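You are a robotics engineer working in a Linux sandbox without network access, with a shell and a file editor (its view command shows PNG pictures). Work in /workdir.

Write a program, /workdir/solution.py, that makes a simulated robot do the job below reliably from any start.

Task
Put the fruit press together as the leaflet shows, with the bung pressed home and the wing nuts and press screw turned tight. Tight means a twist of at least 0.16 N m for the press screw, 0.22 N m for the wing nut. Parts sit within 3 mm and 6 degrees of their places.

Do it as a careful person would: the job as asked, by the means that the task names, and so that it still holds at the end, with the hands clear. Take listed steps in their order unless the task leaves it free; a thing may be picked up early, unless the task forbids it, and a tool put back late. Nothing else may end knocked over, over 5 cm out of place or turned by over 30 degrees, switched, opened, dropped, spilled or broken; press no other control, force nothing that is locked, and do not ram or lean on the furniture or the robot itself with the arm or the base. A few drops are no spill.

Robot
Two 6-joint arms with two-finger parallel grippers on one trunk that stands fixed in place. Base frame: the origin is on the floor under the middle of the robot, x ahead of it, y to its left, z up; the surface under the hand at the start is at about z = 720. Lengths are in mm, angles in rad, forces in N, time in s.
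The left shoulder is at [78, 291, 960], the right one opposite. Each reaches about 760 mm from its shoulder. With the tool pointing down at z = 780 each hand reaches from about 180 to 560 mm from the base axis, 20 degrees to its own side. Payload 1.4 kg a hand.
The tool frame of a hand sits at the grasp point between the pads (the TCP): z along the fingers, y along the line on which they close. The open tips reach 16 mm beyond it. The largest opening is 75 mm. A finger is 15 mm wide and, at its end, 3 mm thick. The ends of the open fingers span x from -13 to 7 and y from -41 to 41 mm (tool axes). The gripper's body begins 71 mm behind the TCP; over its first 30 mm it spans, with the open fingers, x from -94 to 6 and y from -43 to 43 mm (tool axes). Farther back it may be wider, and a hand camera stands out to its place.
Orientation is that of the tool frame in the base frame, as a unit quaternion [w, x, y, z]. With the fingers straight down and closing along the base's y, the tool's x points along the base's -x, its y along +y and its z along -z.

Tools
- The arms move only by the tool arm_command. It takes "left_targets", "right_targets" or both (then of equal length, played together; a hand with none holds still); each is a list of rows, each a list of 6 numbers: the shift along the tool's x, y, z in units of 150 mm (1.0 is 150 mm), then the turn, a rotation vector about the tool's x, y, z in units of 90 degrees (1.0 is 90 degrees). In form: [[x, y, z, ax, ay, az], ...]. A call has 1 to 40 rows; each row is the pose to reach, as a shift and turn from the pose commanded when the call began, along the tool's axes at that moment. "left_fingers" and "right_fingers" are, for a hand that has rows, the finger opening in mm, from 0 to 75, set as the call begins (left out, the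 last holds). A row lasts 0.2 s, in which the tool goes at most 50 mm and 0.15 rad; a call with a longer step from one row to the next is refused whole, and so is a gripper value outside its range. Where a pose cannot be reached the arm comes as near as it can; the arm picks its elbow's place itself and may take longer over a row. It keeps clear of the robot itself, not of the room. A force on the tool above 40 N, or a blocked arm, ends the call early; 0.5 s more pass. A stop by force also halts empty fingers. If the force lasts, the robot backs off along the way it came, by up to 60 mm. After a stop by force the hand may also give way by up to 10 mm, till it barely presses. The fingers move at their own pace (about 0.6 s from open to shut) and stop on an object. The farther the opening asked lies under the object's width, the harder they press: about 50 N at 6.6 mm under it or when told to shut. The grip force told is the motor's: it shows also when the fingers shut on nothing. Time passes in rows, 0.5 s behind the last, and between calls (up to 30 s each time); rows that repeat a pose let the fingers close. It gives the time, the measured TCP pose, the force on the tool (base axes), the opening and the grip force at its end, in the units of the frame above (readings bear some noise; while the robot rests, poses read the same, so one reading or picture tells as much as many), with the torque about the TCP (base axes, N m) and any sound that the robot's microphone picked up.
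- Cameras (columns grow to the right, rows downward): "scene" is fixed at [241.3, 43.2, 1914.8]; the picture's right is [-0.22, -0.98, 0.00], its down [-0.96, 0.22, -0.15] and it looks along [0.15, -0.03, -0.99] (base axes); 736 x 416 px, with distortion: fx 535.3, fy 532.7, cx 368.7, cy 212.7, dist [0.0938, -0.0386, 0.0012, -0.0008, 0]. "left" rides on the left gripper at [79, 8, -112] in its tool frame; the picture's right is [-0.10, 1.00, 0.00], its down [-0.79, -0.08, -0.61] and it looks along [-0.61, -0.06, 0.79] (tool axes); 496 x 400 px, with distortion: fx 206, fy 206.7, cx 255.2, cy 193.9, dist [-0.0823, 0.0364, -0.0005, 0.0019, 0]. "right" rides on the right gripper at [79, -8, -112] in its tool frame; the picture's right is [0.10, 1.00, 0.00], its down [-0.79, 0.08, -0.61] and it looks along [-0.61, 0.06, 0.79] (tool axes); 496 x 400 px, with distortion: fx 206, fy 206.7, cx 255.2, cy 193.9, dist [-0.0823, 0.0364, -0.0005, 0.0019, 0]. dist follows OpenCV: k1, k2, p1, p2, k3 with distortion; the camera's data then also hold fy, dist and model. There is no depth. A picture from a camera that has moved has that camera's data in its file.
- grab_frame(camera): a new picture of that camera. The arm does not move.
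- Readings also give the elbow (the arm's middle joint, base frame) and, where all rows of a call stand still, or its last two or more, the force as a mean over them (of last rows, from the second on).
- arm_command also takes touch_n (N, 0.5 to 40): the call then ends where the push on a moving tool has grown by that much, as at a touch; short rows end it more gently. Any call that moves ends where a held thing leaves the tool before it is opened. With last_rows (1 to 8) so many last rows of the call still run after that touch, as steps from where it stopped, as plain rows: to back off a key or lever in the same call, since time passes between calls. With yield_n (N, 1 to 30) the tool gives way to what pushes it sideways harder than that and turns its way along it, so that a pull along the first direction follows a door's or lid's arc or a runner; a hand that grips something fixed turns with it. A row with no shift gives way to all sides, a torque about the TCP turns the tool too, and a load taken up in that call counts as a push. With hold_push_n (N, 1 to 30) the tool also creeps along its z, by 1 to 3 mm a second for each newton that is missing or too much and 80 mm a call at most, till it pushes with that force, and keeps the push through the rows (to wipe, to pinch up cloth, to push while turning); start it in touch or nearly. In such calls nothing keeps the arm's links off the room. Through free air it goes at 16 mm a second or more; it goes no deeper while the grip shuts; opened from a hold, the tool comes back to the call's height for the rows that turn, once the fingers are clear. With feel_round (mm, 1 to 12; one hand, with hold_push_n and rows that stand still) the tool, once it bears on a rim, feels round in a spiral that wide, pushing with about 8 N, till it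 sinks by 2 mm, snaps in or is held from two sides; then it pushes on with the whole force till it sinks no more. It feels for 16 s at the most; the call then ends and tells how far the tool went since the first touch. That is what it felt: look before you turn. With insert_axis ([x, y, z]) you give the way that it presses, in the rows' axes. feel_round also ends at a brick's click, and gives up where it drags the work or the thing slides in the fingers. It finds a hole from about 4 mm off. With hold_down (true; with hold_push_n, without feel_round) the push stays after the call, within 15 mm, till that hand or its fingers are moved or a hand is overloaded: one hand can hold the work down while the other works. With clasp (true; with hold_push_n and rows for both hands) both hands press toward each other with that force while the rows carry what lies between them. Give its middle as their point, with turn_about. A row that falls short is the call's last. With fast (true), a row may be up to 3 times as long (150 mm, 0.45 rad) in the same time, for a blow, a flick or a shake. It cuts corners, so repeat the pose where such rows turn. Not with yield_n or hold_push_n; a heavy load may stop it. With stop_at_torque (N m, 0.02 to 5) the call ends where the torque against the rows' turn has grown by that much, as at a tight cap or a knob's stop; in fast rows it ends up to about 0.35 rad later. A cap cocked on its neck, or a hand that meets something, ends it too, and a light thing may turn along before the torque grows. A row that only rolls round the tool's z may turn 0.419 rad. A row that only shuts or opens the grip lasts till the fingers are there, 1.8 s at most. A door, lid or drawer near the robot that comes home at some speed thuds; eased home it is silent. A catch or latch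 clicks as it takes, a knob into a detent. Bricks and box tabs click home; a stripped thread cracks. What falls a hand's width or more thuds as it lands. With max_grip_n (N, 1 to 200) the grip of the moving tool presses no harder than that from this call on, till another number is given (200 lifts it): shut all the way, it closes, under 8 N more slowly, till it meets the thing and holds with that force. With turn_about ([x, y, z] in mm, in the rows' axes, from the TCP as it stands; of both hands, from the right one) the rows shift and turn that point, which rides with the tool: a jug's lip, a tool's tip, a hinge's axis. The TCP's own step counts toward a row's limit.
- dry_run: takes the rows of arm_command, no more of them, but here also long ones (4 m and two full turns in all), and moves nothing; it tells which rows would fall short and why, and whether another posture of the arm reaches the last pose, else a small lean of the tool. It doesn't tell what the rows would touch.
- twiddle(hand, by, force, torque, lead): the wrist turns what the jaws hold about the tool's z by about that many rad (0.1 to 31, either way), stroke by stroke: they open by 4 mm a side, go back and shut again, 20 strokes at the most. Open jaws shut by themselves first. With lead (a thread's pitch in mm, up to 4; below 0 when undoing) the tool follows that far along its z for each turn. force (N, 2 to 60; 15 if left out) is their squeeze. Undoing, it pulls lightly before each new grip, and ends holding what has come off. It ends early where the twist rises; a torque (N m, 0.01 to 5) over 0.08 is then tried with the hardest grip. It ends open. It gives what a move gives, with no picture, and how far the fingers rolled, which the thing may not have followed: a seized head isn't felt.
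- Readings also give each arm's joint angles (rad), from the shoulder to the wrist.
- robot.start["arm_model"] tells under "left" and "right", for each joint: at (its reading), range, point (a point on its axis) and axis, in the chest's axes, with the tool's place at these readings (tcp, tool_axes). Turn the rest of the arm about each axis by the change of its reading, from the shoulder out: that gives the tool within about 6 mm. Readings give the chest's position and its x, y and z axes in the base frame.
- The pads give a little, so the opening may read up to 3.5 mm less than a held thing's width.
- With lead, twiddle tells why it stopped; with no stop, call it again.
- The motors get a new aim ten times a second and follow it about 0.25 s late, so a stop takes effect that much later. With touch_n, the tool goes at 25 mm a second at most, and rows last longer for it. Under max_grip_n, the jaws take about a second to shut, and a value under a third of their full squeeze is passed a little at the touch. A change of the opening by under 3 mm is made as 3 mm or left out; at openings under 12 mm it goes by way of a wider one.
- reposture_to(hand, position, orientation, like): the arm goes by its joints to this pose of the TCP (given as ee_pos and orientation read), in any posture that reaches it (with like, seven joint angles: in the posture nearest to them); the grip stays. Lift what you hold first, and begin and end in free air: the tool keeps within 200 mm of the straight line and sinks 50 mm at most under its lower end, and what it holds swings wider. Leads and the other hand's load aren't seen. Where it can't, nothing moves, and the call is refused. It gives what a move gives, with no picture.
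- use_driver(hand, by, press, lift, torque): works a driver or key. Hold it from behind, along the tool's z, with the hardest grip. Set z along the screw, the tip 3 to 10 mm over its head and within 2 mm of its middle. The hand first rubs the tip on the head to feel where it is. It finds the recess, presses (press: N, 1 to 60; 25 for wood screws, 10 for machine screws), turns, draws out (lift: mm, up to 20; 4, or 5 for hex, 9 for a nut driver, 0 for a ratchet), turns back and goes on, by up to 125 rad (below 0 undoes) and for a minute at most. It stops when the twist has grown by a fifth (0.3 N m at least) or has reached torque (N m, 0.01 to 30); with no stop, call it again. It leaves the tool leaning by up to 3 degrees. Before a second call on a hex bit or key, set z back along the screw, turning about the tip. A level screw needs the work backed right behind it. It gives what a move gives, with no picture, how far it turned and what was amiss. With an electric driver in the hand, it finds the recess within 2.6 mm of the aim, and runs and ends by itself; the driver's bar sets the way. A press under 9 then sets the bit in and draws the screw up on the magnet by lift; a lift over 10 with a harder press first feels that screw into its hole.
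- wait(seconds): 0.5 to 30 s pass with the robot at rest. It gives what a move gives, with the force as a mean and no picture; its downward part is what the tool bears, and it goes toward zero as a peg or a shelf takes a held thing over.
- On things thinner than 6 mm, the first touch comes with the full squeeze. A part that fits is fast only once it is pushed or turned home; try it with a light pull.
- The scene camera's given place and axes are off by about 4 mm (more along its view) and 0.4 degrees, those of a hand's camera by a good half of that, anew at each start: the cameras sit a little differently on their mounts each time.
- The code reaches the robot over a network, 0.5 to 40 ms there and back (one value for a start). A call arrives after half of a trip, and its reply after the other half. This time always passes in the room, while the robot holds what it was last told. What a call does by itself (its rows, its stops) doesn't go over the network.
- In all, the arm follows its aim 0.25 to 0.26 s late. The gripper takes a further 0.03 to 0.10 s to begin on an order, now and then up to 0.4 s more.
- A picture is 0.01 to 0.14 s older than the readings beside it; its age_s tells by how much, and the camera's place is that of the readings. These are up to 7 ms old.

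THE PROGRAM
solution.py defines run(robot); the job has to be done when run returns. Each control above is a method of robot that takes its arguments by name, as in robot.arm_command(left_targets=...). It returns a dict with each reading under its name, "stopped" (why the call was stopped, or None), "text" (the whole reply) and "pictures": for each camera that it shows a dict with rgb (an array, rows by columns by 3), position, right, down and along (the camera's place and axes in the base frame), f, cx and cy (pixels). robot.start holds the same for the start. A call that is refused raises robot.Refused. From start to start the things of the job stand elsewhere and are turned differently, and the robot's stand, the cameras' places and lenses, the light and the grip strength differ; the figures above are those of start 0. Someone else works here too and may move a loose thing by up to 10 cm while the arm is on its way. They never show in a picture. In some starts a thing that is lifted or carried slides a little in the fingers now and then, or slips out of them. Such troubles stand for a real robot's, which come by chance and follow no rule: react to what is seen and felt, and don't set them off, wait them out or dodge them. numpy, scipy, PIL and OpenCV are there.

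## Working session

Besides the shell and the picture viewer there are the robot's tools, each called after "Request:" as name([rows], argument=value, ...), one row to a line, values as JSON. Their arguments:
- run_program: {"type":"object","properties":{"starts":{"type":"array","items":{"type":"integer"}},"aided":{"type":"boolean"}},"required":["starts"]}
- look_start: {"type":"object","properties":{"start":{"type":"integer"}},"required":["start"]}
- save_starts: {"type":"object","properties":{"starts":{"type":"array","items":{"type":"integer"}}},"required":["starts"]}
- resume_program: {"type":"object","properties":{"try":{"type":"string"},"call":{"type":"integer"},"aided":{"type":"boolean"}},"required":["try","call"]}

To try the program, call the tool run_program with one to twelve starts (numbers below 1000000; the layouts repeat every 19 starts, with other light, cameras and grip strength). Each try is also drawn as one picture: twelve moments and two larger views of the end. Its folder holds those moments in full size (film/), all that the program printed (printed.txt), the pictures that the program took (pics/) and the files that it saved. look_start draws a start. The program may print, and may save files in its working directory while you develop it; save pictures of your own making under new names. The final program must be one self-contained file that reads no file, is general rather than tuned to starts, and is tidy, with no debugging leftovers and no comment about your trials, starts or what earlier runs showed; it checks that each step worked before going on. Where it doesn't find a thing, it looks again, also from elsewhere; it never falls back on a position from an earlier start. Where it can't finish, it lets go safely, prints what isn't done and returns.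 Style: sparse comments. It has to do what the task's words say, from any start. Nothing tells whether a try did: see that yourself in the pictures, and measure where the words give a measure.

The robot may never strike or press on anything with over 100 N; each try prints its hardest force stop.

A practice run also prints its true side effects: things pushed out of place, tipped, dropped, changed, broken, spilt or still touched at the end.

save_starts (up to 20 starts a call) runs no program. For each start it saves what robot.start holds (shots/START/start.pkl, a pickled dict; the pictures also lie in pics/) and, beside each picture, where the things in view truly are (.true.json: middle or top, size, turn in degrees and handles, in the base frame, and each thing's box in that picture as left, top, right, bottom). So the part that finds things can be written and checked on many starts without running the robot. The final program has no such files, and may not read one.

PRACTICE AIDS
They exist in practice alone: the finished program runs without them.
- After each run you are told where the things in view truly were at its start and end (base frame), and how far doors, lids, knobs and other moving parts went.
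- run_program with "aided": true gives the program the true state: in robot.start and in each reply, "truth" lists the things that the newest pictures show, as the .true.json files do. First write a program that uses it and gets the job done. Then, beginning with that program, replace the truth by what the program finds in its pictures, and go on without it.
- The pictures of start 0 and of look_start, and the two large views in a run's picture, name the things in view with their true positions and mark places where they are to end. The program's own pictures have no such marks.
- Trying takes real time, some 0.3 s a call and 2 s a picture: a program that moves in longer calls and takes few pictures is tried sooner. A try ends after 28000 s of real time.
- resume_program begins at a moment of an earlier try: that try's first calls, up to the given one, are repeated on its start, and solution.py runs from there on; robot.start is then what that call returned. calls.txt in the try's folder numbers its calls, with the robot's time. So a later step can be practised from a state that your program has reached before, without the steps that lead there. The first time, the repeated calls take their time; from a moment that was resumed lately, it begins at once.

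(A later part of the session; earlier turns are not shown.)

```bash
cd /workdir; cat src/a_geometry.py src/b_kinematics.py src/c_shape.py
```

```text
"""Assembles the fruit press: bung, strainer, cage, staves, ram, beam, wing nuts, press screw."""
import contextlib
import itertools

import cv2
import numpy as np
from scipy.spatial import ConvexHull
from scipy.spatial.transform import Rotation

TABLE = 720.0
UP = np.array([0.0, 0.0, 1.0])


class Failed(Exception):
    """A step did not work."""


# ---------------------------------------------------------------- geometry

def turn(w):
    return Rotation.from_rotvec(w).as_matrix()


def angle_axis(R):
    return Rotation.from_matrix(R).as_rotvec()


def rx(deg):
    return turn(np.multiply.outer(np.radians(deg), [1, 0, 0]))


def ry(deg):
    return turn(np.multiply.outer(np.radians(deg), [0, 1, 0]))


def rz(deg):
    return turn(np.multiply.outer(np.radians(deg), [0, 0, 1]))


def pose(R=np.eye(3), p=(0, 0, 0)):
    M = np.zeros(np.broadcast_shapes(np.shape(R)[:-2], np.shape(p)[:-1]) + (4, 4))
    M[..., :3, :3], M[..., :3, 3], M[..., 3, 3] = R, p, 1
    return M


def shift(x=0.0, y=0.0, z=0.0):
    return pose(p=(x, y, z))


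def on_table(x, y, yaw=0.0, z=0.0):
    return pose(rz(yaw), (x, y, TABLE + z))


def inv(M):
    return np.linalg.inv(M)


def carry(M, points):
    moved = np.asarray(points, float) @ np.swapaxes(M[..., :3, :3], -1, -2)
    return moved + (M[:3, 3] if M.ndim == 2 else M[..., None, :3, 3])


def nudge(d):
    return pose(turn(d[..., 3:]), d[..., :3])


def offset(M):
    return np.concatenate([M[..., :3, 3], angle_axis(M[..., :3, :3])], -1)


def between(A, B, t):
    """The pose at the fraction t of the way from A to B."""
    return A @ nudge(np.multiply.outer(t, offset(inv(A) @ B)))


def unit(v):
    return v / np.maximum(np.linalg.norm(v, axis=-1, keepdims=True), 1e-12)


def heading(v):
    return np.degrees(np.arctan2(v[1], v[0]))


def wrap(deg, period=360.0):
    return (deg + period / 2) % period - period / 2


def slant(M):
    return np.degrees(np.arccos(np.clip(M[2, 2], -1, 1)))


def pointing(yaw, tilt):
    """Fingers down, then leaned by tilt towards the heading yaw; they close level."""
    return rz(yaw) @ ry(-tilt) @ np.diag([-1.0, 1.0, -1.0])


def ngon(r, n, start=0.0):
    a = start + np.arange(n) * 2 * np.pi / n
    return r * np.c_[np.cos(a), np.sin(a)]


def rect(w, h, x=0.0, y=0.0):
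    return np.array([[-w, -h], [w, -h], [w, h], [-w, h]]) / 2 + [x, y]


def at_height(xy, z):
    return np.c_[xy, np.full(len(xy), float(z))]


def skew(v):
    return np.cross(np.eye(3), np.asarray(v)[..., None, :])


def spaced(n):
    return (np.arange(n) + 0.5) / max(n, 1) * 0.8 + 0.1


def grid(*axes):
    return np.stack(np.meshgrid(*axes, indexing="ij"), -1).reshape(-1, len(axes))


def span(half, step):
    return np.linspace(-half, half, 2 * int(np.ceil(half / step)) + 1)


def displaced(M, d):
    """M shifted by d[:3] and turned about its origin by d[3:], in base axes."""
    return pose(turn(d[..., 3:]) @ M[:3, :3], M[:3, 3] + d[..., :3])


def displacement(A, B):
    spin = angle_axis(B[..., :3, :3] @ np.swapaxes(A[..., :3, :3], -1, -2))
    return np.concatenate([B[..., :3, 3] - A[..., :3, 3], spin], -1)


def spread(x=0.0, y=0.0, z=0.0, ax=0.0, ay=0.0, az=0.0):
    """How far a pose may be off, in mm and degrees, as the columns of a matrix."""
    sizes = np.r_[x, y, z, np.radians([ax, ay, az])]
    return np.diag(sizes)[:, sizes > 0]


def spread_about(frame, M, **sizes):
    """The spread of the pose M, given along and about the axes of another frame."""
    R, lever = frame[:3, :3], skew(M[:3, 3] - frame[:3, 3])
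    return np.block([[R, -lever @ R], [0 * R, R]]) @ spread(**sizes)


# ---------------------------------------------------------------- kinematics

JOINTS = [0, 1, 3, 4, 5, 6]
SWING_ACROSS = 1.22
UPRIGHT = np.array([0, 0, 0, 0, np.pi / 2, 0])


class Chain:
    """The arm's joints as the controller knows them."""

    def __init__(self, start, side):
        model = start["arm_model"][side]
        chest = np.round(start["chest position"], -1)
        self.zero = np.array(model["at"])[JOINTS]
        self.limits = np.array(model["range"])[JOINTS]
        self.limits[0, 1] = min(self.limits[0, 1], SWING_ACROSS)
        self.points = np.array(model["point"])[JOINTS] + chest
        self.axes = unit(np.array(model["axis"])[JOINTS])
        R = Rotation.from_matrix(np.array(model["tool_axes"]).T).as_matrix()
        self.tool = pose(R, np.array(model["tcp"]) + chest)
        self.cross = skew(self.axes)
        self.cross2 = self.cross @ self.cross
        tool, points, axes = self.frames(UPRIGHT)
        self.shoulder = np.r_[points[0, :2], points[1, 2]]
        self.hand = np.sign(axes[0, 2])
        self.lead = points[1, 0] - points[0, 0]
        self.links = np.linalg.norm(np.diff(points[1:4], axis=0), axis=1)
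        self.crook = np.arctan2(*(points[3] - points[2])[::2])
        self.neck = points[4, 2] - points[3, 2]
        self.wrist = np.array([points[3, 0] - tool[0, 3], 0, points[4, 2] - tool[2, 3], 1])

    def frames(self, q):
        """Tool pose, joint points and joint axes, for any stack of joint readings."""
        d = (np.asarray(q) - self.zero)[..., None, None]
        steps = np.eye(3) + np.sin(d) * self.cross + (1 - np.cos(d)) * self.cross2
        R, p = np.broadcast_to(np.eye(3), steps.shape[:-3] + (3, 3)), 0.0
        points, axes = [], []
        for j in range(6):
            points.append(R @ self.points[j] + p)
            axes.append(R @ self.axes[j])
            R = R @ steps[..., j, :, :]
            p = points[-1] - R @ self.points[j]
        return pose(R, p) @ self.tool, np.stack(points, -2), np.stack(axes, -2)

    def fk(self, q):
        return self.frames(q)[0]

    def jacobian(self, q, point=None):
        M, points, axes = self.frames(q)
        point = M[..., :3, 3] if point is None else point
        lever = np.cross(axes, point[..., None, :] - points)
        return np.swapaxes(np.concatenate([lever, axes], -1), -1, -2)

    def ik(self, goals):
        """Joint angles for a stack of tool poses; out of reach, the elbow is bent the wrong way."""
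        wx, wy, wz = np.moveaxis((goals @ self.wrist)[..., :3] - self.shoulder, -1, 0)
        swing = np.arctan2(wy, wx)
        c, s = np.cos(swing)[..., None], np.sin(swing)[..., None]
        out = c * goals[..., 0, :3] + s * goals[..., 1, :3]
        side = c * goals[..., 1, :3] - s * goals[..., 0, :3]
        pitch = np.arctan2(-out[..., 2], -goals[..., 2, 2]) + np.pi
        r = np.hypot(wx, wy) - self.lead - self.neck * np.sin(pitch)
        h = wz - self.neck * np.cos(pitch)
        a, b = self.links
        fold = (r * r + h * h - a * a - b * b) / (2 * a * b)
        bend = np.arccos(np.clip(fold, -1, 1))
        lift = np.arctan2(r, h) - np.arctan2(b * np.sin(bend), a + b * np.cos(bend))
        elbow = bend - self.crook - np.maximum(fold - 1, 0)
        yaw = np.pi / 2 - self.hand * np.arcsin(np.clip(side[..., 2], -1, 1))
        roll = self.hand * np.arctan2(side[..., 0], side[..., 1])
        return np.stack([self.hand * swing, lift, elbow, pitch - lift - elbow, yaw, roll], -1)

    def loads(self, q):
        """The weight of the hand and the links as a torque on each joint, N m."""
        M, points, axes = self.frames(q)
        shoulder, elbow, wrist = (points[..., j, :] for j in (1, 2, 3))
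        masses = ((0.35, (M @ (-44, 0, -165, 1))[..., :3], 6), (0.6, (M @ (-40, 0, -95, 1))[..., :3], 6),
                  (0.4, wrist, 3), (0.9, (elbow + wrist) / 2, 3), (1.3, (shoulder + elbow) / 2, 2))
        return sum(-9.81e-3 * kg * np.cross(axes, centre[..., None, :] - points)[..., 2] * (np.arange(6) < joints)
                   for kg, centre, joints in masses)


# ---------------------------------------------------------------- the parts

class Part:
    """A part's edges for the cameras, its solids that hide things, its bulk and its holds."""

    def __init__(self, name, colour, period, face, weight=0.0):
        self.name, self.colour, self.period, self.weight = name, colour, period, weight
        self.points, self.tangents, self.cones, self.solids = [], [], [], []
        self.bulk, self.holds, self.pinches, self.twists, self.pitch = [], [], [], [], 0.0
        self.alike, self.telltale = [], np.zeros((0, 3))
        self.rests = [(np.eye(4), period, face)]
        self.frame = np.eye(4)

    def line(self, a, b, n):
        a, b = carry(self.frame, [a, b])
        self.points.append(a + np.outer(spaced(n), b - a))
        self.tangents.append(np.tile(unit(b - a), (n, 1)))

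    def loop(self, corners, n):
        for a, b, k in zip(corners, np.roll(corners, -1, 0), np.resize(n, len(corners))):
            self.line(a, b, k)

    def circle(self, z, r, n, x=0.0, y=0.0):
        ring = ngon(1, n, 0.1)
        self.points.append(carry(self.frame, at_height(ring * r + [x, y], z)))
        self.tangents.append(at_height(ring[:, ::-1] * [-1, 1], 0) @ self.frame[:3, :3].T)

    def solid(self, outline, z0, z1, top=None):
        top = outline if top is None else top
        self.solids.append(carry(self.frame, np.r_[at_height(outline, z0), at_height(top, z1)]))

    def prism(self, outline, z0, z1, around, upright):
        self.solid(outline, z0, z1)
        self.loop(at_height(outline, z0), around)
        self.loop(at_height(outline, z1), around)
        for corner in outline:
            self.line([*corner, z0], [*corner, z1], upright)

    def cone(self, z0, z1, r0, r1, n, x=0.0, y=0.0):
        self.solid(ngon(r0, 16) + [x, y], z0, z1, ngon(r1, 16) + [x, y])
        if n:
            self.cones.append((*carry(self.frame, [[x, y, z0], [x, y, z1]]), r0, r1, n))

    def box(self, w, h, z0, z1, x=0.0, y=0.0, corner=0.0, wall=1e3):
        centre = self.frame @ shift(x, y, (z0 + z1) / 2)
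        self.bulk.append((centre, (w / 2, h / 2, (z1 - z0) / 2, corner, wall)))

    def drum(self, r, z0, z1, x=0.0, y=0.0, wall=1e3):
        self.box(2 * r, 2 * r, z0, z1, x, y, r, wall)

    def rod(self, r, z0, z1, n, ends, x=0.0, y=0.0):
        self.cone(z0, z1, r, r, n, x, y)
        self.drum(r, z0, z1, x, y)
        for z, k in zip((z0, z1), ends):
            if k:
                self.circle(z, r, k, x, y)

    def slab(self, w, h, z0, z1, around, upright, x=0.0, y=0.0):
        self.prism(rect(w, h, x, y), z0, z1, around, upright)
        self.box(w, h, z0, z1, x, y)

    def hold(self, centre, yaws, width, cost=0.0):
        """The pads may close on centre, along each of these headings."""
        self.holds += [(self.frame @ pose(rz(yaw - 90), centre), width, cost) for yaw in yaws]

    def rest(self, R, period, face):
        """A way to lie on the table; face is the height at which it shows most."""
        corners = np.vstack(self.solids) @ R.T
        low, high = corners.min(0), corners.max(0)
        self.rests.append((pose(R, -np.r_[(low + high)[:2] / 2, low[2]]), period, face))

    def finish(self):
        self.points, self.tangents = np.vstack(self.points), np.vstack(self.tangents)
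        self.planes = [np.unique(ConvexHull(v).equations.round(4), axis=0) for v in self.solids]
        self.centres = np.array([(v.min(0) + v.max(0)) / 2 for v in self.solids])
        self.radii = np.array([np.linalg.norm(v - c, axis=1).max() for v, c in zip(self.solids, self.centres)])
        corners = np.vstack(self.solids)
        self.corners = corners[ConvexHull(corners).vertices]
        self.middle, self.halves = (corners.min(0) + corners.max(0)) / 2, np.ptp(corners, axis=0) / 2
        self.size = np.linalg.norm(corners - self.middle, axis=1).max()
        self.small, self.slim = bool(self.size < 30), np.sort(self.halves)[1] < 12
        rng, areas = np.random.default_rng(0), np.array([ConvexHull(v).area for v in self.solids])
        picks = rng.choice(len(areas), 60, p=areas / areas.sum())
        self.spots = np.array([rng.dirichlet(np.full(len(self.solids[k]), 0.15)) @ self.solids[k] for k in picks])
        return self

    def edges(self, eye):
        """Edge points and directions, with the outlines of round parts as seen from eye."""
        points, tangents = [self.points], [self.tangents]
        for a, b, r0, r1, n in self.cones:
            z = unit(b - a)
            height = (eye - a) @ z
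            out = eye - a - height * z
            c = np.clip((r0 + (r1 - r0) * height / np.linalg.norm(b - a)) / np.linalg.norm(out), -1, 1)
            for side in (-1, 1):
                radial = c * unit(out) + side * np.sqrt(1 - c * c) * np.cross(z, unit(out))
                p, q = a + r0 * radial, b + r1 * radial
                points.append(p + np.outer(spaced(n), q - p))
                tangents.append(np.tile(unit(q - p), (n, 1)))
        return np.vstack(points), np.vstack(tangents)

    def hides(self, eye, points):
        sight = points - eye
        near = pierced(sight, self.centres - eye, self.radii)
        hidden = np.zeros(len(points), bool)
        for k in np.flatnonzero(near.any(0)):
            rays, planes = np.flatnonzero(near[:, k] & ~hidden), self.planes[k]
            rate = sight[rays] @ planes[:, :3].T
            t = -(planes[:, :3] @ eye + planes[:, 3] + 0.3) / np.where(np.abs(rate) < 1e-9, 1e-9, rate)
            enter = np.where(rate <= -1e-9, t, 0).max(1, initial=0)
            hidden[rays] = enter < np.where(rate > -1e-9, t, 1).min(1, initial=1)
        return hidden


def pierced(sight, centres, radii):
    """Which lines of sight from the origin pass through which balls."""
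    along = np.clip(unit(sight) @ centres.T, 0, np.linalg.norm(sight, axis=1)[:, None])
    return (centres ** 2).sum(1) + along * (along - 2 * unit(sight) @ centres.T) < radii ** 2


FLOOR, SHOULDER, BEAM_TOP, STUD_TOP = 26.0, 154.0, 169.5, 188.0
POST, PIN, DRAIN = 100.0, 73.0, -76.4
SLOTS = [pose(rz(15 + 30 * k)) @ shift(56) for k in range(12)]
POCKETS = [shift(44 * i, 42 * j, 4) for i in (-1, 0, 1) for j in (1.5, 0.5, -0.5, -1.5)]
AROUND = np.arange(0, 180, 15)


def make_base():
    base = Part("base", "steel", 360, 30)
    base.rod(92.4, 19, FLOOR, 0, (48, 0))
    base.circle(37.5, 92.4, 48)
    base.circle(37.5, 88.7, 48)
    base.drum(92.4, 18, 37.5, wall=4)
    outer, inner = ngon(92.4, 24), ngon(88.7, 24)
    for k in range(24):
        base.solid(np.array([outer[k], outer[k - 1], inner[k], inner[k - 1]]), FLOOR, 37.5)
    base.circle(FLOOR, 6.5, 16, x=DRAIN)
    for y in (-PIN, 0, PIN):
        base.rod(3.1, FLOOR, FLOOR + 17, 3, (0, 0), y=y)
    for side in (-1, 1):
        base.rod(7, 16.5, SHOULDER, 16, (0, 8), y=side * POST)
        base.cone(SHOULDER, STUD_TOP - 4, 4, 4, 5, y=side * POST)
        base.cone(STUD_TOP - 4, STUD_TOP, 4, 2.5, 1, y=side * POST)
        base.circle(STUD_TOP, 2.5, 6, y=side * POST)
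        base.drum(4, SHOULDER, STUD_TOP, y=side * POST)
        base.slab(46, 49.5, 0, 16.5, 6, 2, y=side * 94.75)
    base.slab(176, 41, 0, 15.5, [0, 6], 2)
    return base.finish()


def make_leaflet():
    leaflet = Part("leaflet", "cream", 360, 0)
    leaflet.frame = pose(ry(30))
    leaflet.loop(np.array([[0, -210, 0], [0, 210, 0], [0, 210, 297], [0, -210, 297.0]]), [24, 16])
    for y, z in grid(np.arange(-175, 176, 70), [0, 100, 200]):
        leaflet.solid(rect(2, 76, 1, y), z - 4, z + 100)
    leaflet.box(60, 426, 0, 300, 28)
    return leaflet.finish()


def make_rack():
    rack = Part("rack", "brown", 180, 29)
    rack.slab(131.6, 175.7, 0, 29, 16, 3)
    return rack.finish()


def make_block():
    block = Part("block", "brown", 90, 45)
    block.slab(51.6, 51.6, 0, 50, 6, 5)
    block.circle(50, 7.3, 8)
    return block.finish()


def make_stave():
    stave = Part("stave", "wood", 180, 50)
    stave.slab(10, 20, 2, 96, [0, 2], 8)
    for z0, z1 in ((96, 98), (2, 0)):
        stave.solid(rect(10, 20), z0, z1, rect(7, 17))
        stave.loop(at_height(rect(7, 17), z1), [2, 5])
    stave.box(7, 17, 0, 98)
    stave.hold((0, 0, 88), [90], 20)
    stave.hold((0, 0, 88), [0], 10)
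    for x in (-2.5, 2.5):
        stave.hold((x, 0, 86), [90], 20, 0.5)
    stave.rests = []
    stave.rest(ry(90), 180, 9)
    stave.rest(rx(90), 180, 15)
    return stave.finish()


def make_beam():
    beam = Part("cross beam", "red", 180, 14, 2.6)
    beam.slab(232, 32, 0, 15.5, [24, 4], 2)
    beam.rod(14.1, 15.5, 26, 1, (0, 20))
    beam.circle(26, 7.2, 12)
    for x in (-POST, POST):
        beam.circle(15.5, 4.6, 12, x=x)
    beam.hold((0, 0, 10), [90], 32)
    beam.pinches = [(shift(x, 0, 10), 32, abs(x) / 50) for x in (-85, -65, -45, -25, 25, 45, 65, 85)]
    return beam.finish()


def make_cage():
    cage = Part("basket cage", "red", 180, 45, 2.6)
    slope = np.tan(np.radians(15))
    rib = np.array([[50.5, 10.7], [61.4, 10.7]])
    rib = np.r_[rib, (rib[::-1] * [1, -1]) @ rz(30)[:2, :2].T]
    for k in range(12):
        cage.frame = pose(rz(15 + 30 * k))
        for z0, z1 in ((0, 13), (59.7, 72)):
            cage.solid(rib, z0, z1)
            for a, b in ((47, 50.5), (61.4, 65.1)):
                cage.solid(np.array([[a, -a * slope], [a, a * slope], [b, b * slope], [b, -b * slope]]), z0, z1)
            for r, z in itertools.product((47, 65.1), (z0, z1)):
                cage.line([r, -r * slope, z], [r, r * slope, z], 2)
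            cage.loop(at_height(rect(10.9, 21.4, 55.95), z1 - 0.5), [1, 2])
        if k % 3 == 2:
            cage.prism(rib, 13, 59.7, 0, 4)
        cage.hold((56, 0, 66), [0], 18.1)
    cage.frame, cage.alike = np.eye(4), list(pose(rz([30, 60, 90, 120, 150])))
    cage.drum(66.5, 0, 72, wall=19.5)
    for x in (-PIN, PIN):
        cage.rod(9, 0, 6, 0, (12, 12), x=x)
        cage.circle(6, 4.5, 12, x=x)
    lug = at_height(ngon(6.8, 12)[[-3, -2, -1, 0, 1, 2, 3]] + [PIN, 0], 6.5)
    cage.telltale = np.r_[lug, lug * [-1, -1, 1]]
    return cage.finish()


def make_strainer():
    strainer = Part("strainer disc", "steel", 0, 4, 0.8)
    strainer.rod(45.3, 0, 3.4, 0, (0, 48))
    strainer.rod(17, 3.4, 20, 3, (20, 20))
    strainer.circle(20, 3.8, 10)
    strainer.hold((0, 0, 14), AROUND, 34)
    return strainer.finish()


def make_ram():
    ram = Part("press ram", "wood", 0, 15, 1.0)
    ram.rod(45.4, 0, 15.6, 2, (40, 40))
    ram.rod(14.8, 15.6, 88, 10, (0, 20))
    ram.hold((0, 0, 76), AROUND, 29.6)
    return ram.finish()


def make_bung():
    bung = Part("bung", "cream", 0, 12)
    profile = ((0, 4.8), (1.5, 6.1), (7.2, 6.1), (7.3, 9), (11, 9), (14.7, 7.2), (21.6, 7.2), (25.4, 9), (31.6, 9))
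    for ((z0, r0), (z1, r1)), n in zip(zip(profile, profile[1:]), (0, 3, 0, 2, 2, 3, 2, 3)):
        bung.cone(z0, z1, r0, r1, n)
    for z, r, n in ((0, 4.8, 10), (7.2, 9, 14), (31.6, 8.6, 14)):
        bung.circle(z, r, n)
    bung.drum(6.1, 0, 7.2)
    bung.drum(9, 7.2, 31.6)
    bung.hold((0, 0, 27.5), AROUND, 18)
    bung.rests, bung.alike = [], [pose(rx(180), z * UP) for z in (31.6, 38.8)]
    bung.rest(ry(90), 360, 11)
    return bung.finish()


def make_nut():
    nut = Part("wing nut", "brass", 180, 12)
    nut.rod(8.4, 0, 11, 3, (14, 14))
    nut.circle(0, 4.5, 8)
    nut.circle(11, 4.5, 8)
    wing = np.array([[9, 0.5], [20, 11], [20, 18], [17, 21], [12, 19.3], [7, 10.5]])
    for yaw in (0, 180):
        nut.frame = pose(rz(yaw) @ rx(90))
        nut.prism(wing, -1.8, 1.8, [5, 3, 2, 3, 4, 0], 0)
        nut.box(9, 16, -1.8, 1.8, 15.5, 13)
        nut.hold((0, 5.5, 5), [90], 11)
    nut.frame = np.eye(4)
    nut.hold((0, 0, 14.5), [0], 40)
    nut.alike = list(pose(rz([-30, -15, 15, 30])))
    nut.twists, nut.pitch = [(pose(rz(90), 15 * UP), 40), (shift(z=9), 16.8)], 1.25
    nut.rest(rx(125), 360, 9)
    nut.rest(rx(90), 360, 10)
    return nut.finish()


def make_screw():
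    screw = Part("press screw", "black", 180, 96, 1.0)
    screw.rod(4.7, 0, 24, 8, (8, 0))
    screw.rod(6, 24, 80, 6, (0, 0))
    screw.rod(10.8, 80, 102, 4, (16, 16))
    screw.hold((0, 0, 92), [90], 21.6)
    screw.hold((0, 0, 62), [0], 12, 3.0)
    screw.twists, screw.pitch = [(shift(z=92), 21.6)], 3.0
    for yaw in (0, 180):
        screw.frame = pose(rz(yaw) @ ry(90), (0, 0, 92.4))
        screw.rod(6.4, 10, 42, 8, (0, 10))
    screw.frame, screw.rests = np.eye(4), []
    screw.rest(rx(86), 360, 12)
    return screw.finish()


class Thing:
    """A part in the room. It may ride on another thing or in a hand."""

    def __init__(self, part, local=None, holder=None):
        self.part, self.local, self.holder = part, local, holder
        self.last_seen = self.last_place = None
        self.sought = False

    @property
    def found(self):
        return self.local is not None and (not isinstance(self.holder, Thing) or self.holder.found)

    @property
    def pose(self):
        return self.local if self.holder is None else self.holder.pose @ self.local

    @property
    def resting(self):
        """Its pose, or the one from which it was taken."""
        return Thing(self.part, *self.last_place).pose if isinstance(self.holder, Arm) else self.pose

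    @property
    def middle(self):
        return carry(self.pose, self.part.middle)

    @property
    def corners(self):
        return carry(self.pose, self.part.corners)

    def put(self, where, holder=None):
        self.holder = holder
        self.local = where if holder is None else inv(holder.pose) @ where

    def hand_to(self, holder, local):
        if not isinstance(self.holder, Arm):
            self.last_place = self.local, self.holder
        self.local, self.holder = local, holder

    def lose(self):
        self.last_seen, self.sought = self.middle, False
        self.hand_to(None, None)

    def rides(self, other):
        return self is other or isinstance(self.holder, Thing) and self.holder.rides(other)
```

```bash
cd /workdir; cat src/d_arm.py src/e_vision.py
```

```text
# ---------------------------------------------------------------- the arms

STIFFNESS = np.array([80.0, 80.0, 80.0, 9.5, 9.5, 9.5])
FRICTION = np.radians([0.38, 0.42, 0.42, 0.61, 0.68, 0.65])
# Angles for each N m of load: the friction that it adds, and by how much the motors overbear it.
RUB = np.radians([0.107, 0.107, 0.107, 0.55, 0.8, 0.7])
YIELD = np.radians([0, 0.018, 0.035, 0.05, 0.64, 0])
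TRAIL = np.radians([0.2, 0.07, 0.03, 0.04, 0.1, 0.06])
PLAY = np.radians([0, 0, 0, 0.13, 0.12, 0.2])
FLEX = np.radians([0, 0, 0, 0.42, 0, 0])
DROOP = np.radians([0, 0.3, 0.1, 0, 0, 0])


def finger_balls():
    """x, y, z and radius, with y from the pad."""
    balls = []
    for z in (14.5, 11, 7, 3, -2, -8, -15, -24, -35, -47):
        r = np.interp(-z, [-16, 0, 20, 40, 55], [2.6, 5, 12, 20, 26]) / 2
        far = np.interp(-z, [-16, 0, 18, 35, 48], [-5, -15, -35, -60, -94])
        n = min(int((8 - far) / (2 * r)) + 1, 5)
        balls += [(x, r, z, r) for x in np.linspace(far + r, 8 - r, n)]
    return np.array(balls)


FINGER = np.r_[finger_balls(), [(x, 17, -68, 15) for x in (-80, -55, -30, -5)]]
PALM = np.array([(x, y, -74, 15) for x in (-80, -55, -30, -5) for y in (-32, -11, 11, 32)]
                + [(-44, 0, z, 33) for z in (-105, -130, -155)])


def camera_pose(picture):
    axes = np.array([picture["right"], picture["down"], picture["along"]]).T
    return pose(Rotation.from_matrix(axes).as_matrix(), picture["position"])


class Mount:
    """The fixed camera's error of place, learnt from what it sees."""

    jitter = spread(0.05, 0.05, 0.05, 0.003, 0.003, 0.003)
    correction = np.eye(4)

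    def __init__(self, picture):
        self.side = "scene"
        self.given = camera_pose(picture)
        self.errors, self.tone = np.zeros(6), None
        self.doubt = np.diag(np.r_[4, 4, 6, np.radians([0.3] * 3)] ** 2)

    def camera(self, q, errors):
        return displaced(self.given, errors)


class Arm:
    """An arm with soft joints. Its errors of stand, joints and camera are learnt from its pictures."""

    jitter = spread(0.8, 0.8, 0.8, 0.12, 0.12, 0.12)

    def __init__(self, robot, side):
        self.robot, self.side = robot, side
        self.sign = 1 if side == "left" else -1
        self.chain = Chain(robot.start, side)
        self.errors, self.doubt = np.radians(-0.75) * np.eye(17)[4], self.first_doubt()
        self.way, self.slack, self.sag = np.zeros(6), np.zeros(6), np.zeros(6)
        self.friction, self.heard = FRICTION.copy(), []
        self.note(robot.start)
        self.aim = self.motors.copy()
        self.lens = inv(self.chain.fk(self.motors)) @ camera_pose(robot.start["pictures"][side])
        x, y, z = self.lens[:3, 3]
        self.stalk = np.array([(s * x, y, z - 9, 8) for s in (0, 0.2, 0.4, 0.6, 0.8)] + [(x + 8, y, z - 9, 17)])
        self.correction = np.eye(4)
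        self.cargo, self.held_gap, self.held_at = None, 0.0, None
        self.aligned, self.tone, self.other = False, None, None

    def first_doubt(self):
        """The covariance of the errors. Their shifts of the tool cancel where it stands ahead of the shoulder."""
        ahead, angles = np.array([430.0, 0, -110]), [5, 8, 9, 10]
        levers = self.chain.jacobian(self.chain.ik(pose(pointing(0, 0), self.chain.shoulder + ahead)))[:3]
        sizes = np.r_[2, 2, 2.5, np.radians([0.35, 0.35, 0.35, 0.15, 0.25, 2.4, 1.6, 2.6]), 2, 2, 2, np.radians([0.15] * 3)]
        causes = np.diag(sizes)
        causes[:3, angles] = -np.c_[np.cross(UP, ahead), levers[:, 3:]] * sizes[angles]
        return causes @ causes.T

    def note(self, reply):
        q = np.array(reply[self.side + "_joint angles"])[JOINTS]
        J, rounding = self.chain.jacobian(q)[:3], reply[self.side + "_ee_pos"] - self.chain.fk(q)[:3, 3]
        self.motors = q + J.T @ np.linalg.solve(J @ J.T + 5e3 * np.eye(3), rounding)
        self.gap, self.squeeze = reply[self.side + "_finger_gap"], reply[self.side + "_gripper_force"]
        self.force = np.array(reply.get(self.side + "_mean force", reply[self.side + "_contact_force"]))
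        self.torque = np.array(reply[self.side + "_ft_torque"])
        self.heard += [reply["heard"]] if reply.get("heard") else []

    @property
    def q(self):
        return self.motors - TRAIL * self.slack

    @property
    def pose(self):
        return self.tool(self.q)

    @property
    def foot(self):
        """The middle of the underside of the held thing, in the tool frame."""
        return self.cargo.local[:3, 3]

    def stand(self, errors):
        centre = pose(p=self.chain.shoulder)
        return centre @ nudge(errors[:6]) @ inv(centre)

    def bend(self, q, errors):
        load = self.chain.loads(q)
        return np.r_[0, errors[6:11]] + DROOP + FLEX * load + PLAY * np.tanh(load / 0.05)

    def camera(self, q, errors):
        return self.stand(errors) @ self.chain.fk(q + self.bend(q, errors)) @ self.lens @ nudge(errors[11:])

    def tool(self, q):
        return self.correction @ self.stand(self.errors) @ self.chain.fk(q + self.bend(q, self.errors))

    def solve(self, goals, exact=True):
        links = self.chain.ik(inv(self.correction @ self.stand(self.errors)) @ goals)
        q = links - np.r_[0, self.errors[6:11]]
        for _ in range(2 * exact):
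            q = links - self.bend(q, self.errors)
        return q

    def elbow_room(self, q):
        """How far the elbow is from nearly straight, both as it reads and as it really is."""
        swing, bend = self.chain.hand * q[..., 0], q[..., 2] + self.chain.crook
        farther = (self.errors[0] * np.cos(swing) + self.errors[1] * np.sin(swing)) * (1 / self.chain.links).sum()
        return np.minimum(bend, np.arccos(np.clip(np.cos(bend) + farther, -1, 1))) - 0.18

    def margin(self, q):
        """The least angle left to a joint's end."""
        low, high = self.chain.limits.T
        return np.minimum(np.minimum(q - low, high - q).min(-1), self.elbow_room(q))

    def hand_balls(self, gap):
        """Balls that fill the hand, in the tool frame, for one or more openings."""
        half = np.asarray(gap, float)[..., None, None] / 2
        finger = FINGER + half * [0, 1, 0, 0]
        fixed = np.broadcast_to(np.r_[PALM, self.stalk], finger.shape[:-2] + (len(PALM) + len(self.stalk), 4))
        return np.concatenate([finger, finger * [1, -1, 1, 1], fixed], -2)

    def link_balls(self, q):
        points = carry(self.stand(self.errors), self.chain.frames(q)[1])
        shoulder, elbow, wrist, yaw, roll = (points[..., j, :] for j in range(1, 6))
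        centres = [a + t * (b - a) for a, b in ((shoulder, elbow), (elbow, wrist)) for t in (0.2, 0.4, 0.6, 0.8, 1)]
        centres = np.stack(centres + [(wrist + yaw) / 2, yaw, roll], -2)
        return np.concatenate([centres, np.full(centres.shape[:-1] + (1,), 42.0)], -1)

    def balls(self, q, gap, tools=None):
        hand = self.hand_balls(gap)
        centres = carry(self.tool(q) if tools is None else tools, hand[..., :3])
        radii = np.broadcast_to(hand[..., 3:], centres.shape[:-1] + (1,))
        return np.concatenate([np.concatenate([centres, radii], -1), self.link_balls(q)], -2)

    def send(self, aims, fingers=None, **options):
        """Plays joint aims as rows."""
        poses, aims = [self.chain.fk(self.aim)], np.clip(aims, *(self.chain.limits + [0.01, -0.01]).T)
        for goal in self.chain.fk(aims):
            step = offset(inv(poses[-1]) @ goal)
            n = int(max(np.linalg.norm(step[:3]) / 48, np.linalg.norm(step[3:]) / 0.145)) + 1
            poses += list(between(poses[-1], goal, np.arange(1, n + 1) / n))
        if fingers is not None:
            options[self.side + "_fingers"] = float(np.clip(fingers, 0, 75))
        for i in range(0, len(poses) - 1, 40):
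            rows = offset(inv(poses[i]) @ np.array(poses[i + 1:i + 41])) / np.repeat([150, np.pi / 2], 3)
            try:
                reply = self.robot.arm_command(**{self.side + "_targets": rows.tolist()}, **options)
            except self.robot.Refused:
                reply = {"stopped": True}
            if reply["stopped"] or any("reach" in key for key in reply):
                self.reset()
                self.other.reset()
                raise Failed("the arm was stopped")
            self.note(reply)
        self.aim = aims[-1]

    def reset(self):
        """A stop drops the aims of both arms. This gives the arm a known aim again, where it is."""
        self.note(self.robot.wait(seconds=0.5))
        self.aim, self.way = self.motors.copy(), np.zeros(6)
        here = self.chain.fk(self.aim)
        with contextlib.suppress(self.robot.Refused):
            self.note(self.robot.reposture_to(
                hand=self.side, position=here[:3, 3].tolist(), like=np.insert(self.aim, 2, 0).tolist(),
                orientation=np.roll(Rotation.from_matrix(here[:3, :3]).as_quat(), 1).tolist()))

    def strain(self, path, point, force):
        """By how much the joints' aims must lead for a point of the tool to bear on something."""
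        levers = self.chain.jacobian(path, carry(self.chain.fk(path), [point])[:, 0])
        return (1e-3 * np.asarray(force)[..., None] * levers[:, :3]).sum(1) / STIFFNESS

    def follow(self, path, push=None, free=True, rest=1, **options):
        """Goes through joint poses, one a row, leading the joints by their friction, the load and the push."""
        path = np.array(path)
        strain = self.strain(path, *push) if push else np.zeros_like(path)
        if self.cargo:
            strain += self.strain(path, carry(self.cargo.local, self.cargo.part.middle), self.cargo.part.weight * UP)
        path, strain = (np.r_[rows, [rows[-1]] * rest] for rows in (path, strain))
        before, loads = self.motors, self.chain.loads(path)
        aims = path + self.sag + strain - YIELD * loads
        leads = self.friction + TRAIL + RUB * np.abs(strain * STIFFNESS - loads)
        for aim, lead, step in zip(aims, leads, np.diff(path, axis=0, prepend=[self.q])):
            self.way = np.clip(self.way + step / 0.001, -1, 1)
            aim += self.way * lead
        recent = np.r_[[self.q], path][-rest - 6:]
        travelled = np.abs(recent[-1] - recent[0]) > 0.015
        self.send(aims, **options)
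        self.slack = np.where(travelled, self.way, np.clip(self.slack + (self.motors - before) / TRAIL, -1, 1))
        dbg_weigh(self, path, travelled, free)
        if free:
            short = np.clip(path[-1] - self.q, -0.015, 0.015) * (np.abs(self.way) > 0.99)
            self.sag = np.clip(0.9 * self.sag + 0.3 * short, -0.012, 0.012)
            self.friction += 0.06 * travelled * self.way * short

    def sweep(self, corners, pace=40.0, **options):
        """Goes through corners in joint space, easing in and out."""
        corners = np.array([self.q, *corners])
        fine = np.vstack([np.linspace(a, b, 12, endpoint=False) for a, b in zip(corners, corners[1:])] + [corners[-1:]])
        poses = self.chain.fk(fine)
        steps = offset(inv(poses[:-1]) @ poses[1:])
        rows = np.maximum(np.linalg.norm(steps[:, :3], axis=1), 300 * np.linalg.norm(steps[:, 3:], axis=1)) / pace
        length = np.r_[0, np.cumsum(rows + 1e-9)]
        n = int(length[-1] + 2.5)
        speed = np.minimum(1, np.minimum((np.arange(n) + 1) / 2, (n - np.arange(n)) / 3.5))
        marks = np.cumsum(speed) / speed.sum() * length[-1]
        self.follow(np.transpose([np.interp(marks, length, joint) for joint in fine.T]), **options)

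    def line(self, goal, pace=12.0, **options):
        """Goes straight to the goal, but keeps within reach."""
        n = 4 + int(6 * np.linalg.norm(displacement(self.pose, goal)[3:]))
        poses = between(self.pose, goal, np.arange(1, n + 1) / n)
        inward = unit((self.chain.shoulder - goal[:3, 3]) * [1, 1, 0])
        for _ in range(80):
            path = self.solve(poses)
            far = self.elbow_room(path) < 0.03
            if not far.any():
                break
            poses[far, :3, 3] += inward
        self.sweep(np.clip(path, *self.chain.limits.T), pace, **options)

    def miss(self, goal, point=(0, 0, 0)):
        return carry(goal, point) - carry(self.pose, point)

    def settle(self, goal, within=0.8, point=(0, 0, 0), tries=4, free=True):
        """Creeps on till the point of the tool is where the goal has it."""
        for _ in range(tries):
            error = np.r_[self.miss(goal, point), displacement(self.pose, goal)[3:]] * np.repeat([1, 80], 3)
            if np.linalg.norm(error[:2]) < within and np.abs(error[2:]).max() < 2 * within:
                return
            J = self.chain.jacobian(self.q, carry(self.pose, point)) * np.repeat([1, 80], 3)[:, None]
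            options = []
            for used in itertools.product((False, True), repeat=6):
                step = np.zeros(6)
                step[list(used)] = np.linalg.lstsq(J[:, list(used)], error, rcond=None)[0]
                left = ((error - J @ step) ** 2 @ [1, 1, 0.25, 1, 1, 1]
                        + (0.002 * J[:, list(used)]).T ** 2 @ [1, 1, 0.25, 1, 1, 1] @ np.ones(sum(used)))
                options.append((left, step))
            step = min(options, key=lambda option: option[0])[1]
            if not step.any():
                return
            self.way[step == 0] *= 0.5
            self.follow([self.q + step], free=free, rest=2)

    def relax(self, fingers=None, **options):
        """Takes the spring out of the joints."""
        self.way = np.zeros(6)
        self.send([self.motors + self.sag - YIELD * self.chain.loads(self.q)] * 2, fingers, **options)

    def fingers(self, opening, **options):
        self.send([self.aim], opening, **options)


# ---------------------------------------------------------------- pictures

# Brightness, red to green and green to blue, as logarithms against the table: middle and spread.
COLOURS = {
    "steel": ((0.55, -0.145, -0.15), (0.5, 0.06, 0.06)),
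    "brown": ((-0.7, 0.22, 0.2), (0.4, 0.09, 0.14)),
    "wood": ((-0.1, 0.17, 0.34), (0.5, 0.08, 0.11)),
    "red": ((-0.4, 0.8, 0.0), (0.9, 0.35, 0.2)),
    "black": ((-0.7, -0.11, -0.12), (0.45, 0.07, 0.07)),
    "brass": ((0.2, 0.06, 0.55), (0.9, 0.09, 0.22)),
    "cream": ((0.85, -0.12, -0.02), (0.35, 0.06, 0.07)),
}
WORK_AREA = (240.0, 770.0, -470.0, 620.0)


def around(point, half):
    return point[0] - half, point[0] + half, point[1] - half, point[1] + half


class View:
    def __init__(self, picture, mount, q, balls):
        self.mount, self.q, self.balls, self.correction = mount, q, balls, mount.correction
        self.pose = self.camera(mount.errors)
        self.focal = np.array([picture["f"], picture.get("fy", picture["f"])])
        self.centre = np.array([picture["cx"], picture["cy"]], float)
        self.dist = np.array(picture.get("dist", np.zeros(5)), float)
        self.rgb = cv2.GaussianBlur(picture["rgb"].astype(np.float32), (0, 0), 0.6)
        self.root = np.sqrt(self.rgb + 10)
        self.size = np.array(self.rgb.shape[1::-1])
< truncated lines 304-478 >
...key, basis), end in zip(bases.items(), ends)}
        x, first = np.zeros(ends[-1]), {thing: thing.pose for thing in movers}
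        links = {view: np.zeros((6, len(x))) for view in views}
        given = {view: view.camera(view.mount.errors) for view in views}
        for view in views if cameras else []:
            probes = [view.camera(view.mount.errors + 0.01 * d) for d in bases[view.mount].T]
            links[view][:, slot[view.mount]] = 100 * displacement(given[view], np.array(probes)).T
            links[view][:, slot[view]] = bases[view]
        if cameras:
            stack = np.vstack([links[view] / np.repeat([1, 0.003], 3)[:, None] for view in views])
            moved = np.concatenate([displacement(given[view], view.pose) / np.repeat([1, 0.003], 3) for view in views])
            x = np.linalg.solve(stack.T @ stack + 1e-3 * np.eye(len(x)), stack.T @ moved)

        def apply():
            for thing, basis in movers.items():
                thing.put(displaced(first[thing], basis @ x[slot[thing]]), thing.holder)
            for view in views if cameras else []:
                errors = view.mount.errors + bases[view.mount] @ x[slot[view.mount]]
                view.pose = displaced(view.camera(errors), bases[view] @ x[slot[view]])

        information = np.eye(len(x))
        for reach in reaches:
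            found = {}
            for view in views:
                points, tangents, owners = self.outline(view, things)
                if len(points):
                    uv, normals = view.project(points), view.normals(points, tangents)
                    gap, weight = view.match(uv, normals, reach)
                    local = inv(np.array([t.pose for t in things]))[owners] @ np.c_[points, np.ones(len(uv))][..., None]
                    found[view] = local, owners, uv + normals * gap[:, None], normals, weight
            for _ in range(2):
                information, pull = np.eye(len(x)), -x
                poses = np.array([thing.pose for thing in things])
                for view, (local, owners, target, normals, weight) in found.items():
                    points = (poses[owners] @ local)[:, :3, 0]
                    uv = view.project(points)
                    gap = ((target - uv) * normals).sum(1)
                    rate = np.stack([((view.project(points + d) - uv) * normals).sum(1) for d in 0.1 * np.eye(3)], 1) * 10
                    J = -np.c_[rate, np.cross(points - view.eye, rate)] @ links[view]
                    for thing, basis in movers.items():
                        own = np.array([t.rides(thing) for t in things])[owners]
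                        J[own, slot[thing]] = np.c_[rate, np.cross(points - thing.pose[:3, 3], rate)][own] @ basis
                    w = weight / (1 + (gap / (0.3 * reach)) ** 2) ** 2 / 0.6 ** 2
                    information = information + J.T @ (J * w[:, None])
                    pull = pull + J.T @ (w * gap)
                x = x + np.linalg.solve(information, pull)
                apply()
        doubt = np.linalg.inv(information)
        for mount in mounts if learn else []:
            mount.errors = mount.errors + bases[mount] @ x[slot[mount]]
            mount.doubt = bases[mount] @ doubt[slot[mount], slot[mount]] @ bases[mount].T

    def swivel(self, view, things, limit):
        """Turns the view's camera, by up to limit degrees, to where it best shows the things."""
        for half, step, blur in ((limit, 0.9, 2.5), (1.0, 0.33, 1.0)):
            points, tangents, _ = self.outline(view, things)
            if len(points) < 30:
                return
            thin = len(points) // 160 + 1
            points, tangents = points[::thin], tangents[::thin]
            spins = turn(np.radians(grid(span(half, step), span(half, step), span(half, 2 * step))) @ view.pose[:3, :3].T)
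            scores = view.support((points - view.eye) @ spins + view.eye, view.normals(points, tangents), blur)
            view.pose = pose(spins[scores.argmax()] @ view.pose[:3, :3], view.eye)

    def choose(self, views, thing, poses, blur):
        """Puts the thing at the one of these poses that the views bear out best."""
        moves, scores = poses @ inv(thing.pose), np.zeros(len(poses))
        for view in views:
            points, tangents, _ = self.outline(view, self.family(thing))
            if len(points) > 5:
                thin = len(points) // 100 + 1
                for i in range(0, len(poses), 1500):
                    M = moves[i:i + 1500]
                    moved = carry(M, points[::thin])
                    normals = view.normals(moved, tangents[::thin] @ np.swapaxes(M[:, :3, :3], 1, 2))
                    scores[i:i + 1500] += view.support(moved, normals, blur)
        if scores.any():
            thing.put(poses[scores.argmax()], thing.holder)

    def best_views(self, views, point, size, n=3):
        """The views that show the place most closely."""
        probes = point + np.r_[at_height(ngon(0.6 * size, 6), 0), [12 * UP]]
        merits = [(~self.covered(view, probes)).mean() ** 2 / view.pixel_size(point) for view in views]
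        return [views[i] for i in np.argsort(merits)[::-1][:n] if merits[i] > 0]

    def vacant(self, view):
        """The pixels that show none of the known things."""
        mask = np.ones(view.rgb.shape[:2], np.uint8)
        for thing in self.known():
            for solid in thing.part.solids:
                corners = carry(thing.pose, solid)
                if ((corners - view.eye) @ view.pose[:3, 2]).min() > 20:
                    cv2.fillConvexPoly(mask, cv2.convexHull(np.int32(view.project(corners).round())), 0)
        return np.float32(cv2.erode(mask, np.ones((3, 3))))

    def hints(self, views, thing, area, level):
        """Places in the area where the colours suggest the thing, best first, each with a way to lie."""
        x0, x1, y0, y1 = area
        step = 1.5 if thing.part.small else 3.0
        xs, ys = np.arange(x0, x1, step), np.arange(y0, y1, step)
        places, hints = grid(xs, ys), []
        masks = [self.vacant(view) if level == TABLE else np.ones_like(view.rgb[..., 0]) for view in views]
        for rest, period, face in thing.part.rests:
            points = at_height(places, level + face)
            coarse = points.reshape(len(xs), len(ys), 3)[2::4, 2::4]
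            total, weights = 0.0, 5e-2
            for view, mask in zip(views, masks):
                shown = np.float32(view.open_to(coarse.reshape(-1, 3))).reshape(coarse.shape[:2])
                if shown.any():
                    uv = view.project(points).reshape(len(xs), len(ys), 2)
                    weight = cv2.resize(shown, uv.shape[1::-1]) * view.sample(mask, uv) / view.pixel_size(points.mean(0))
                    total, weights = total + weight * view.sample(view.colour(thing.part.colour), uv), weights + weight
            if np.ndim(total) == 0:
                break
            plan, best = np.float32(total / weights), np.zeros((len(xs), len(ys)), np.float32)
            half = int(thing.part.size / step) + 8
            for yaw in np.arange(0, period or 1, 15):
                mask = np.zeros((2 * half + 1,) * 2, np.uint8)
                for solid in thing.part.solids:
                    corners = carry(pose(rz(yaw)) @ rest, solid)[:, 1::-1] / step + half
                    cv2.fillConvexPoly(mask, cv2.convexHull(np.int32(corners.round())), 1)
                ring = cv2.dilate(mask, np.ones((11, 11))) - cv2.dilate(mask, np.ones((3, 3)))
                best = np.maximum(best, cv2.filter2D(plan, -1, np.float32(mask / mask.sum() - 0.8 * ring / ring.sum())))
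            peaks = np.flatnonzero((best == cv2.dilate(best, np.ones((13, 13)))) & (best > 0.06))
            hints += [(best.flat[i], places[i], rest, period) for i in peaks]
        return [hint[1:] for hint in sorted(hints, key=lambda hint: -hint[0])]

    def try_at(self, views, thing, place, rest, period, level, half):
        """Tries all turns and small shifts of the thing about a place, and leaves it at the best."""
        pixel = min(view.pixel_size(np.r_[place, level]) for view in views)
        step = max(1.5 * pixel, half / 5)
        shifts = at_height(grid(span(half, step), span(half, step)), 0)
        turns = span(15, min(15, np.degrees(1.5 * step / thing.part.size))) if period else np.zeros(1)
        best = (-np.inf,)
        for yaw in np.arange(0, period or 1, 30):
            thing.put(pose(rz(yaw), (*place, level)) @ rest)
            centre, scores, count = np.r_[place, level], 0.0, 15
            for view in views:
                points, tangents, _ = self.outline(view, self.family(thing))
                if len(points):
                    thin = len(points) // 120 + 1
                    spun = (points[::thin] - centre) @ np.swapaxes(rz(turns), 1, 2) + centre
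                    normals = view.normals(spun, tangents[::thin] @ np.swapaxes(rz(turns), 1, 2))
                    scores = scores + view.support(spun[:, None] + shifts[:, None], normals[:, None], 1.0)
                    count += spun.shape[1]
            if count > 15 and scores.max() / count > best[0]:
                i, j = np.unravel_index(scores.argmax(), scores.shape)
                best = scores.max() / count, pose(rz(yaw + turns[i]), centre + shifts[j]) @ rest
        if len(best) > 1:
            thing.put(best[1])

    def merit(self, views, thing):
        fit, count = self.agreement(views, thing)
        return fit * min(1.0, 0.5 + self.tint(views, thing) / 0.4) * min(1.0, count / 50 if len(views) > 1 else count / 25)

    def evidence(self, view, thing, unseen=1.0):
        """How well edges and colour bear the thing out, if the view shows enough of it."""
        fit, count = self.agreement([view], thing)
        return fit + min(self.tint([view], thing), 0.2) if count > 15 else unseen

    def absent(self, view, thing):
        """Whether the view plainly shows the thing's place without it."""
        others, place = [other for other in self.known() if not other.rides(thing)], thing.local
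        if self.covered(view, carry(thing.pose, thing.part.spots), others).mean() > 0.3 or self.tint([view], thing) > 0.08:
            return False
        fit = self.agreement([view], thing)[0]
        self.adjust([view], {thing: spread(3, 3, 1, az=3)}, reaches=(6, 4, 2))
        fit, thing.local = max(fit, self.agreement([view], thing)[0] - 0.1), place
        return fit < 0.2

    def refine(self, views, thing, reaches=(3, 2, 1.5)):
        """Fits a thing that rests on something level, also in the turns that look alike, and tells how well it fits."""
        freedom = np.c_[spread(4, 4, 0.4, az=8), spread_about(thing.pose, thing.pose, az=5 * thing.part.small)]
        self.adjust(views, {thing: freedom}, reaches=reaches)
        first, floor, results = thing.pose, thing.corners[:, 2].min(), []
        shifts = pose(p=at_height(grid(span(5, 1), span(5, 1)), 0))
        for other in [None] + [np.eye(4)] * thing.part.small + thing.part.alike:
            if other is not None:
                thing.put(first @ other, thing.holder)
                if thing.corners[:, 2].min() < floor - 1:
                    continue
                if thing.part.small:
                    self.choose(views, thing, shifts @ thing.pose, 1.0)
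                self.adjust(views, {thing: freedom}, reaches=reaches)
            fit, count = self.agreement(views, thing)
            signs = self.hues(views, thing, thing.part.telltale, self.known()) - 0.3
            stays = other is None or np.trace(other) > 3.99
            results.append(((fit - 0.3) * count + 8 * signs.sum() + 30 * self.tint(views, thing) + 5 * stays, thing.local))
        dbg("  alike", np.array([result[0] for result in results])) if thing.part.alike else None
        thing.local = max(results, key=lambda result: result[0])[1]
        return self.merit(views, thing)

    def search(self, views, thing, area=WORK_AREA, level=TABLE, least=0.42, shun=()):
        """Looks for the thing, unless it is borne out best where it is. If it isn't found, it keeps no place."""
        best, known = (least, None), thing.pose if thing.found else None
        thing.local = thing.holder = None
        taken = self.known()
        hints = [hint for hint in self.hints(views, thing, area, level)
                 if self.room_at(np.r_[hint[0], level + 5], taken) > 0
                 and all(np.linalg.norm(hint[0] - place[:2]) > 15 for place in shun)]
        for hint in [None] * (known is not None) + hints[:3 + 2 * len(thing.part.rests)]:
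            if best[0] > 0.62 and (len(thing.part.rests) == 1 or np.linalg.norm(hint[0] - best[1][:2, 3]) > 25):
                continue
            thing.local = None
            near = self.best_views(views, np.r_[hint[0] if hint else known[:2, 3], level + 15], thing.part.size)
            if not near:
                continue
            if hint:
                self.try_at(near, thing, *hint, level, 6 + thing.part.size / 8)
            else:
                thing.put(known)
            merit = self.refine(near, thing) + 0.03 * (hint is None)
            dbg("  try", thing, merit)
            if merit > best[0] and self.room_at(carry(thing.pose, thing.part.spots), taken) > -1.5:
                best = merit, thing.pose
        thing.local = best[1]
        return thing.found

    def reconsider(self, view, thing, least):
        """Looks for a loose thing anew, in all its ways to lie, where it is taken to be."""
        level, place = thing.corners[:, 2].min(), thing.local
        if not self.search([view], thing, around(thing.middle, 30 + thing.part.size / 2), level if level > TABLE + 8 else TABLE, least):
            thing.local = place
            return False
        return True

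    def room_at(self, points, things):
        points = np.atleast_2d(points)
        return self.clearance(np.c_[points, np.zeros(len(points))], things, floor=False)

    def clearance(self, balls, things, cap=40.0, floor=True):
        """The least distance of each set of balls from the things and the table."""
        flat = balls.reshape(-1, 4)
        gaps = np.minimum(flat[:, 2] - flat[:, 3] - TABLE, cap) if floor else np.full(len(flat), cap)
        for thing in things:
            reach = thing.part.size + cap + flat[:, 3]
            near = np.flatnonzero(((flat[:, :3] - thing.middle) ** 2).sum(1) < reach ** 2)
            for frame, (hx, hy, hz, corner, wall) in thing.part.bulk if len(near) else []:
                x, y, z = (np.abs(carry(inv(thing.pose @ frame), flat[near, :3])) - [hx - corner, hy - corner, hz]).T
                side = np.hypot(np.maximum(x, 0), np.maximum(y, 0)) + np.minimum(np.maximum(x, y), 0) - corner
                side = np.maximum(side, -side - wall)
                gap = np.hypot(np.maximum(side, 0), np.maximum(z, 0)) + np.minimum(np.maximum(side, z), 0)
                gaps[near] = np.minimum(gaps[near], gap - flat[near, 3])
        return gaps.reshape(balls.shape[:-1]).min(-1)
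```

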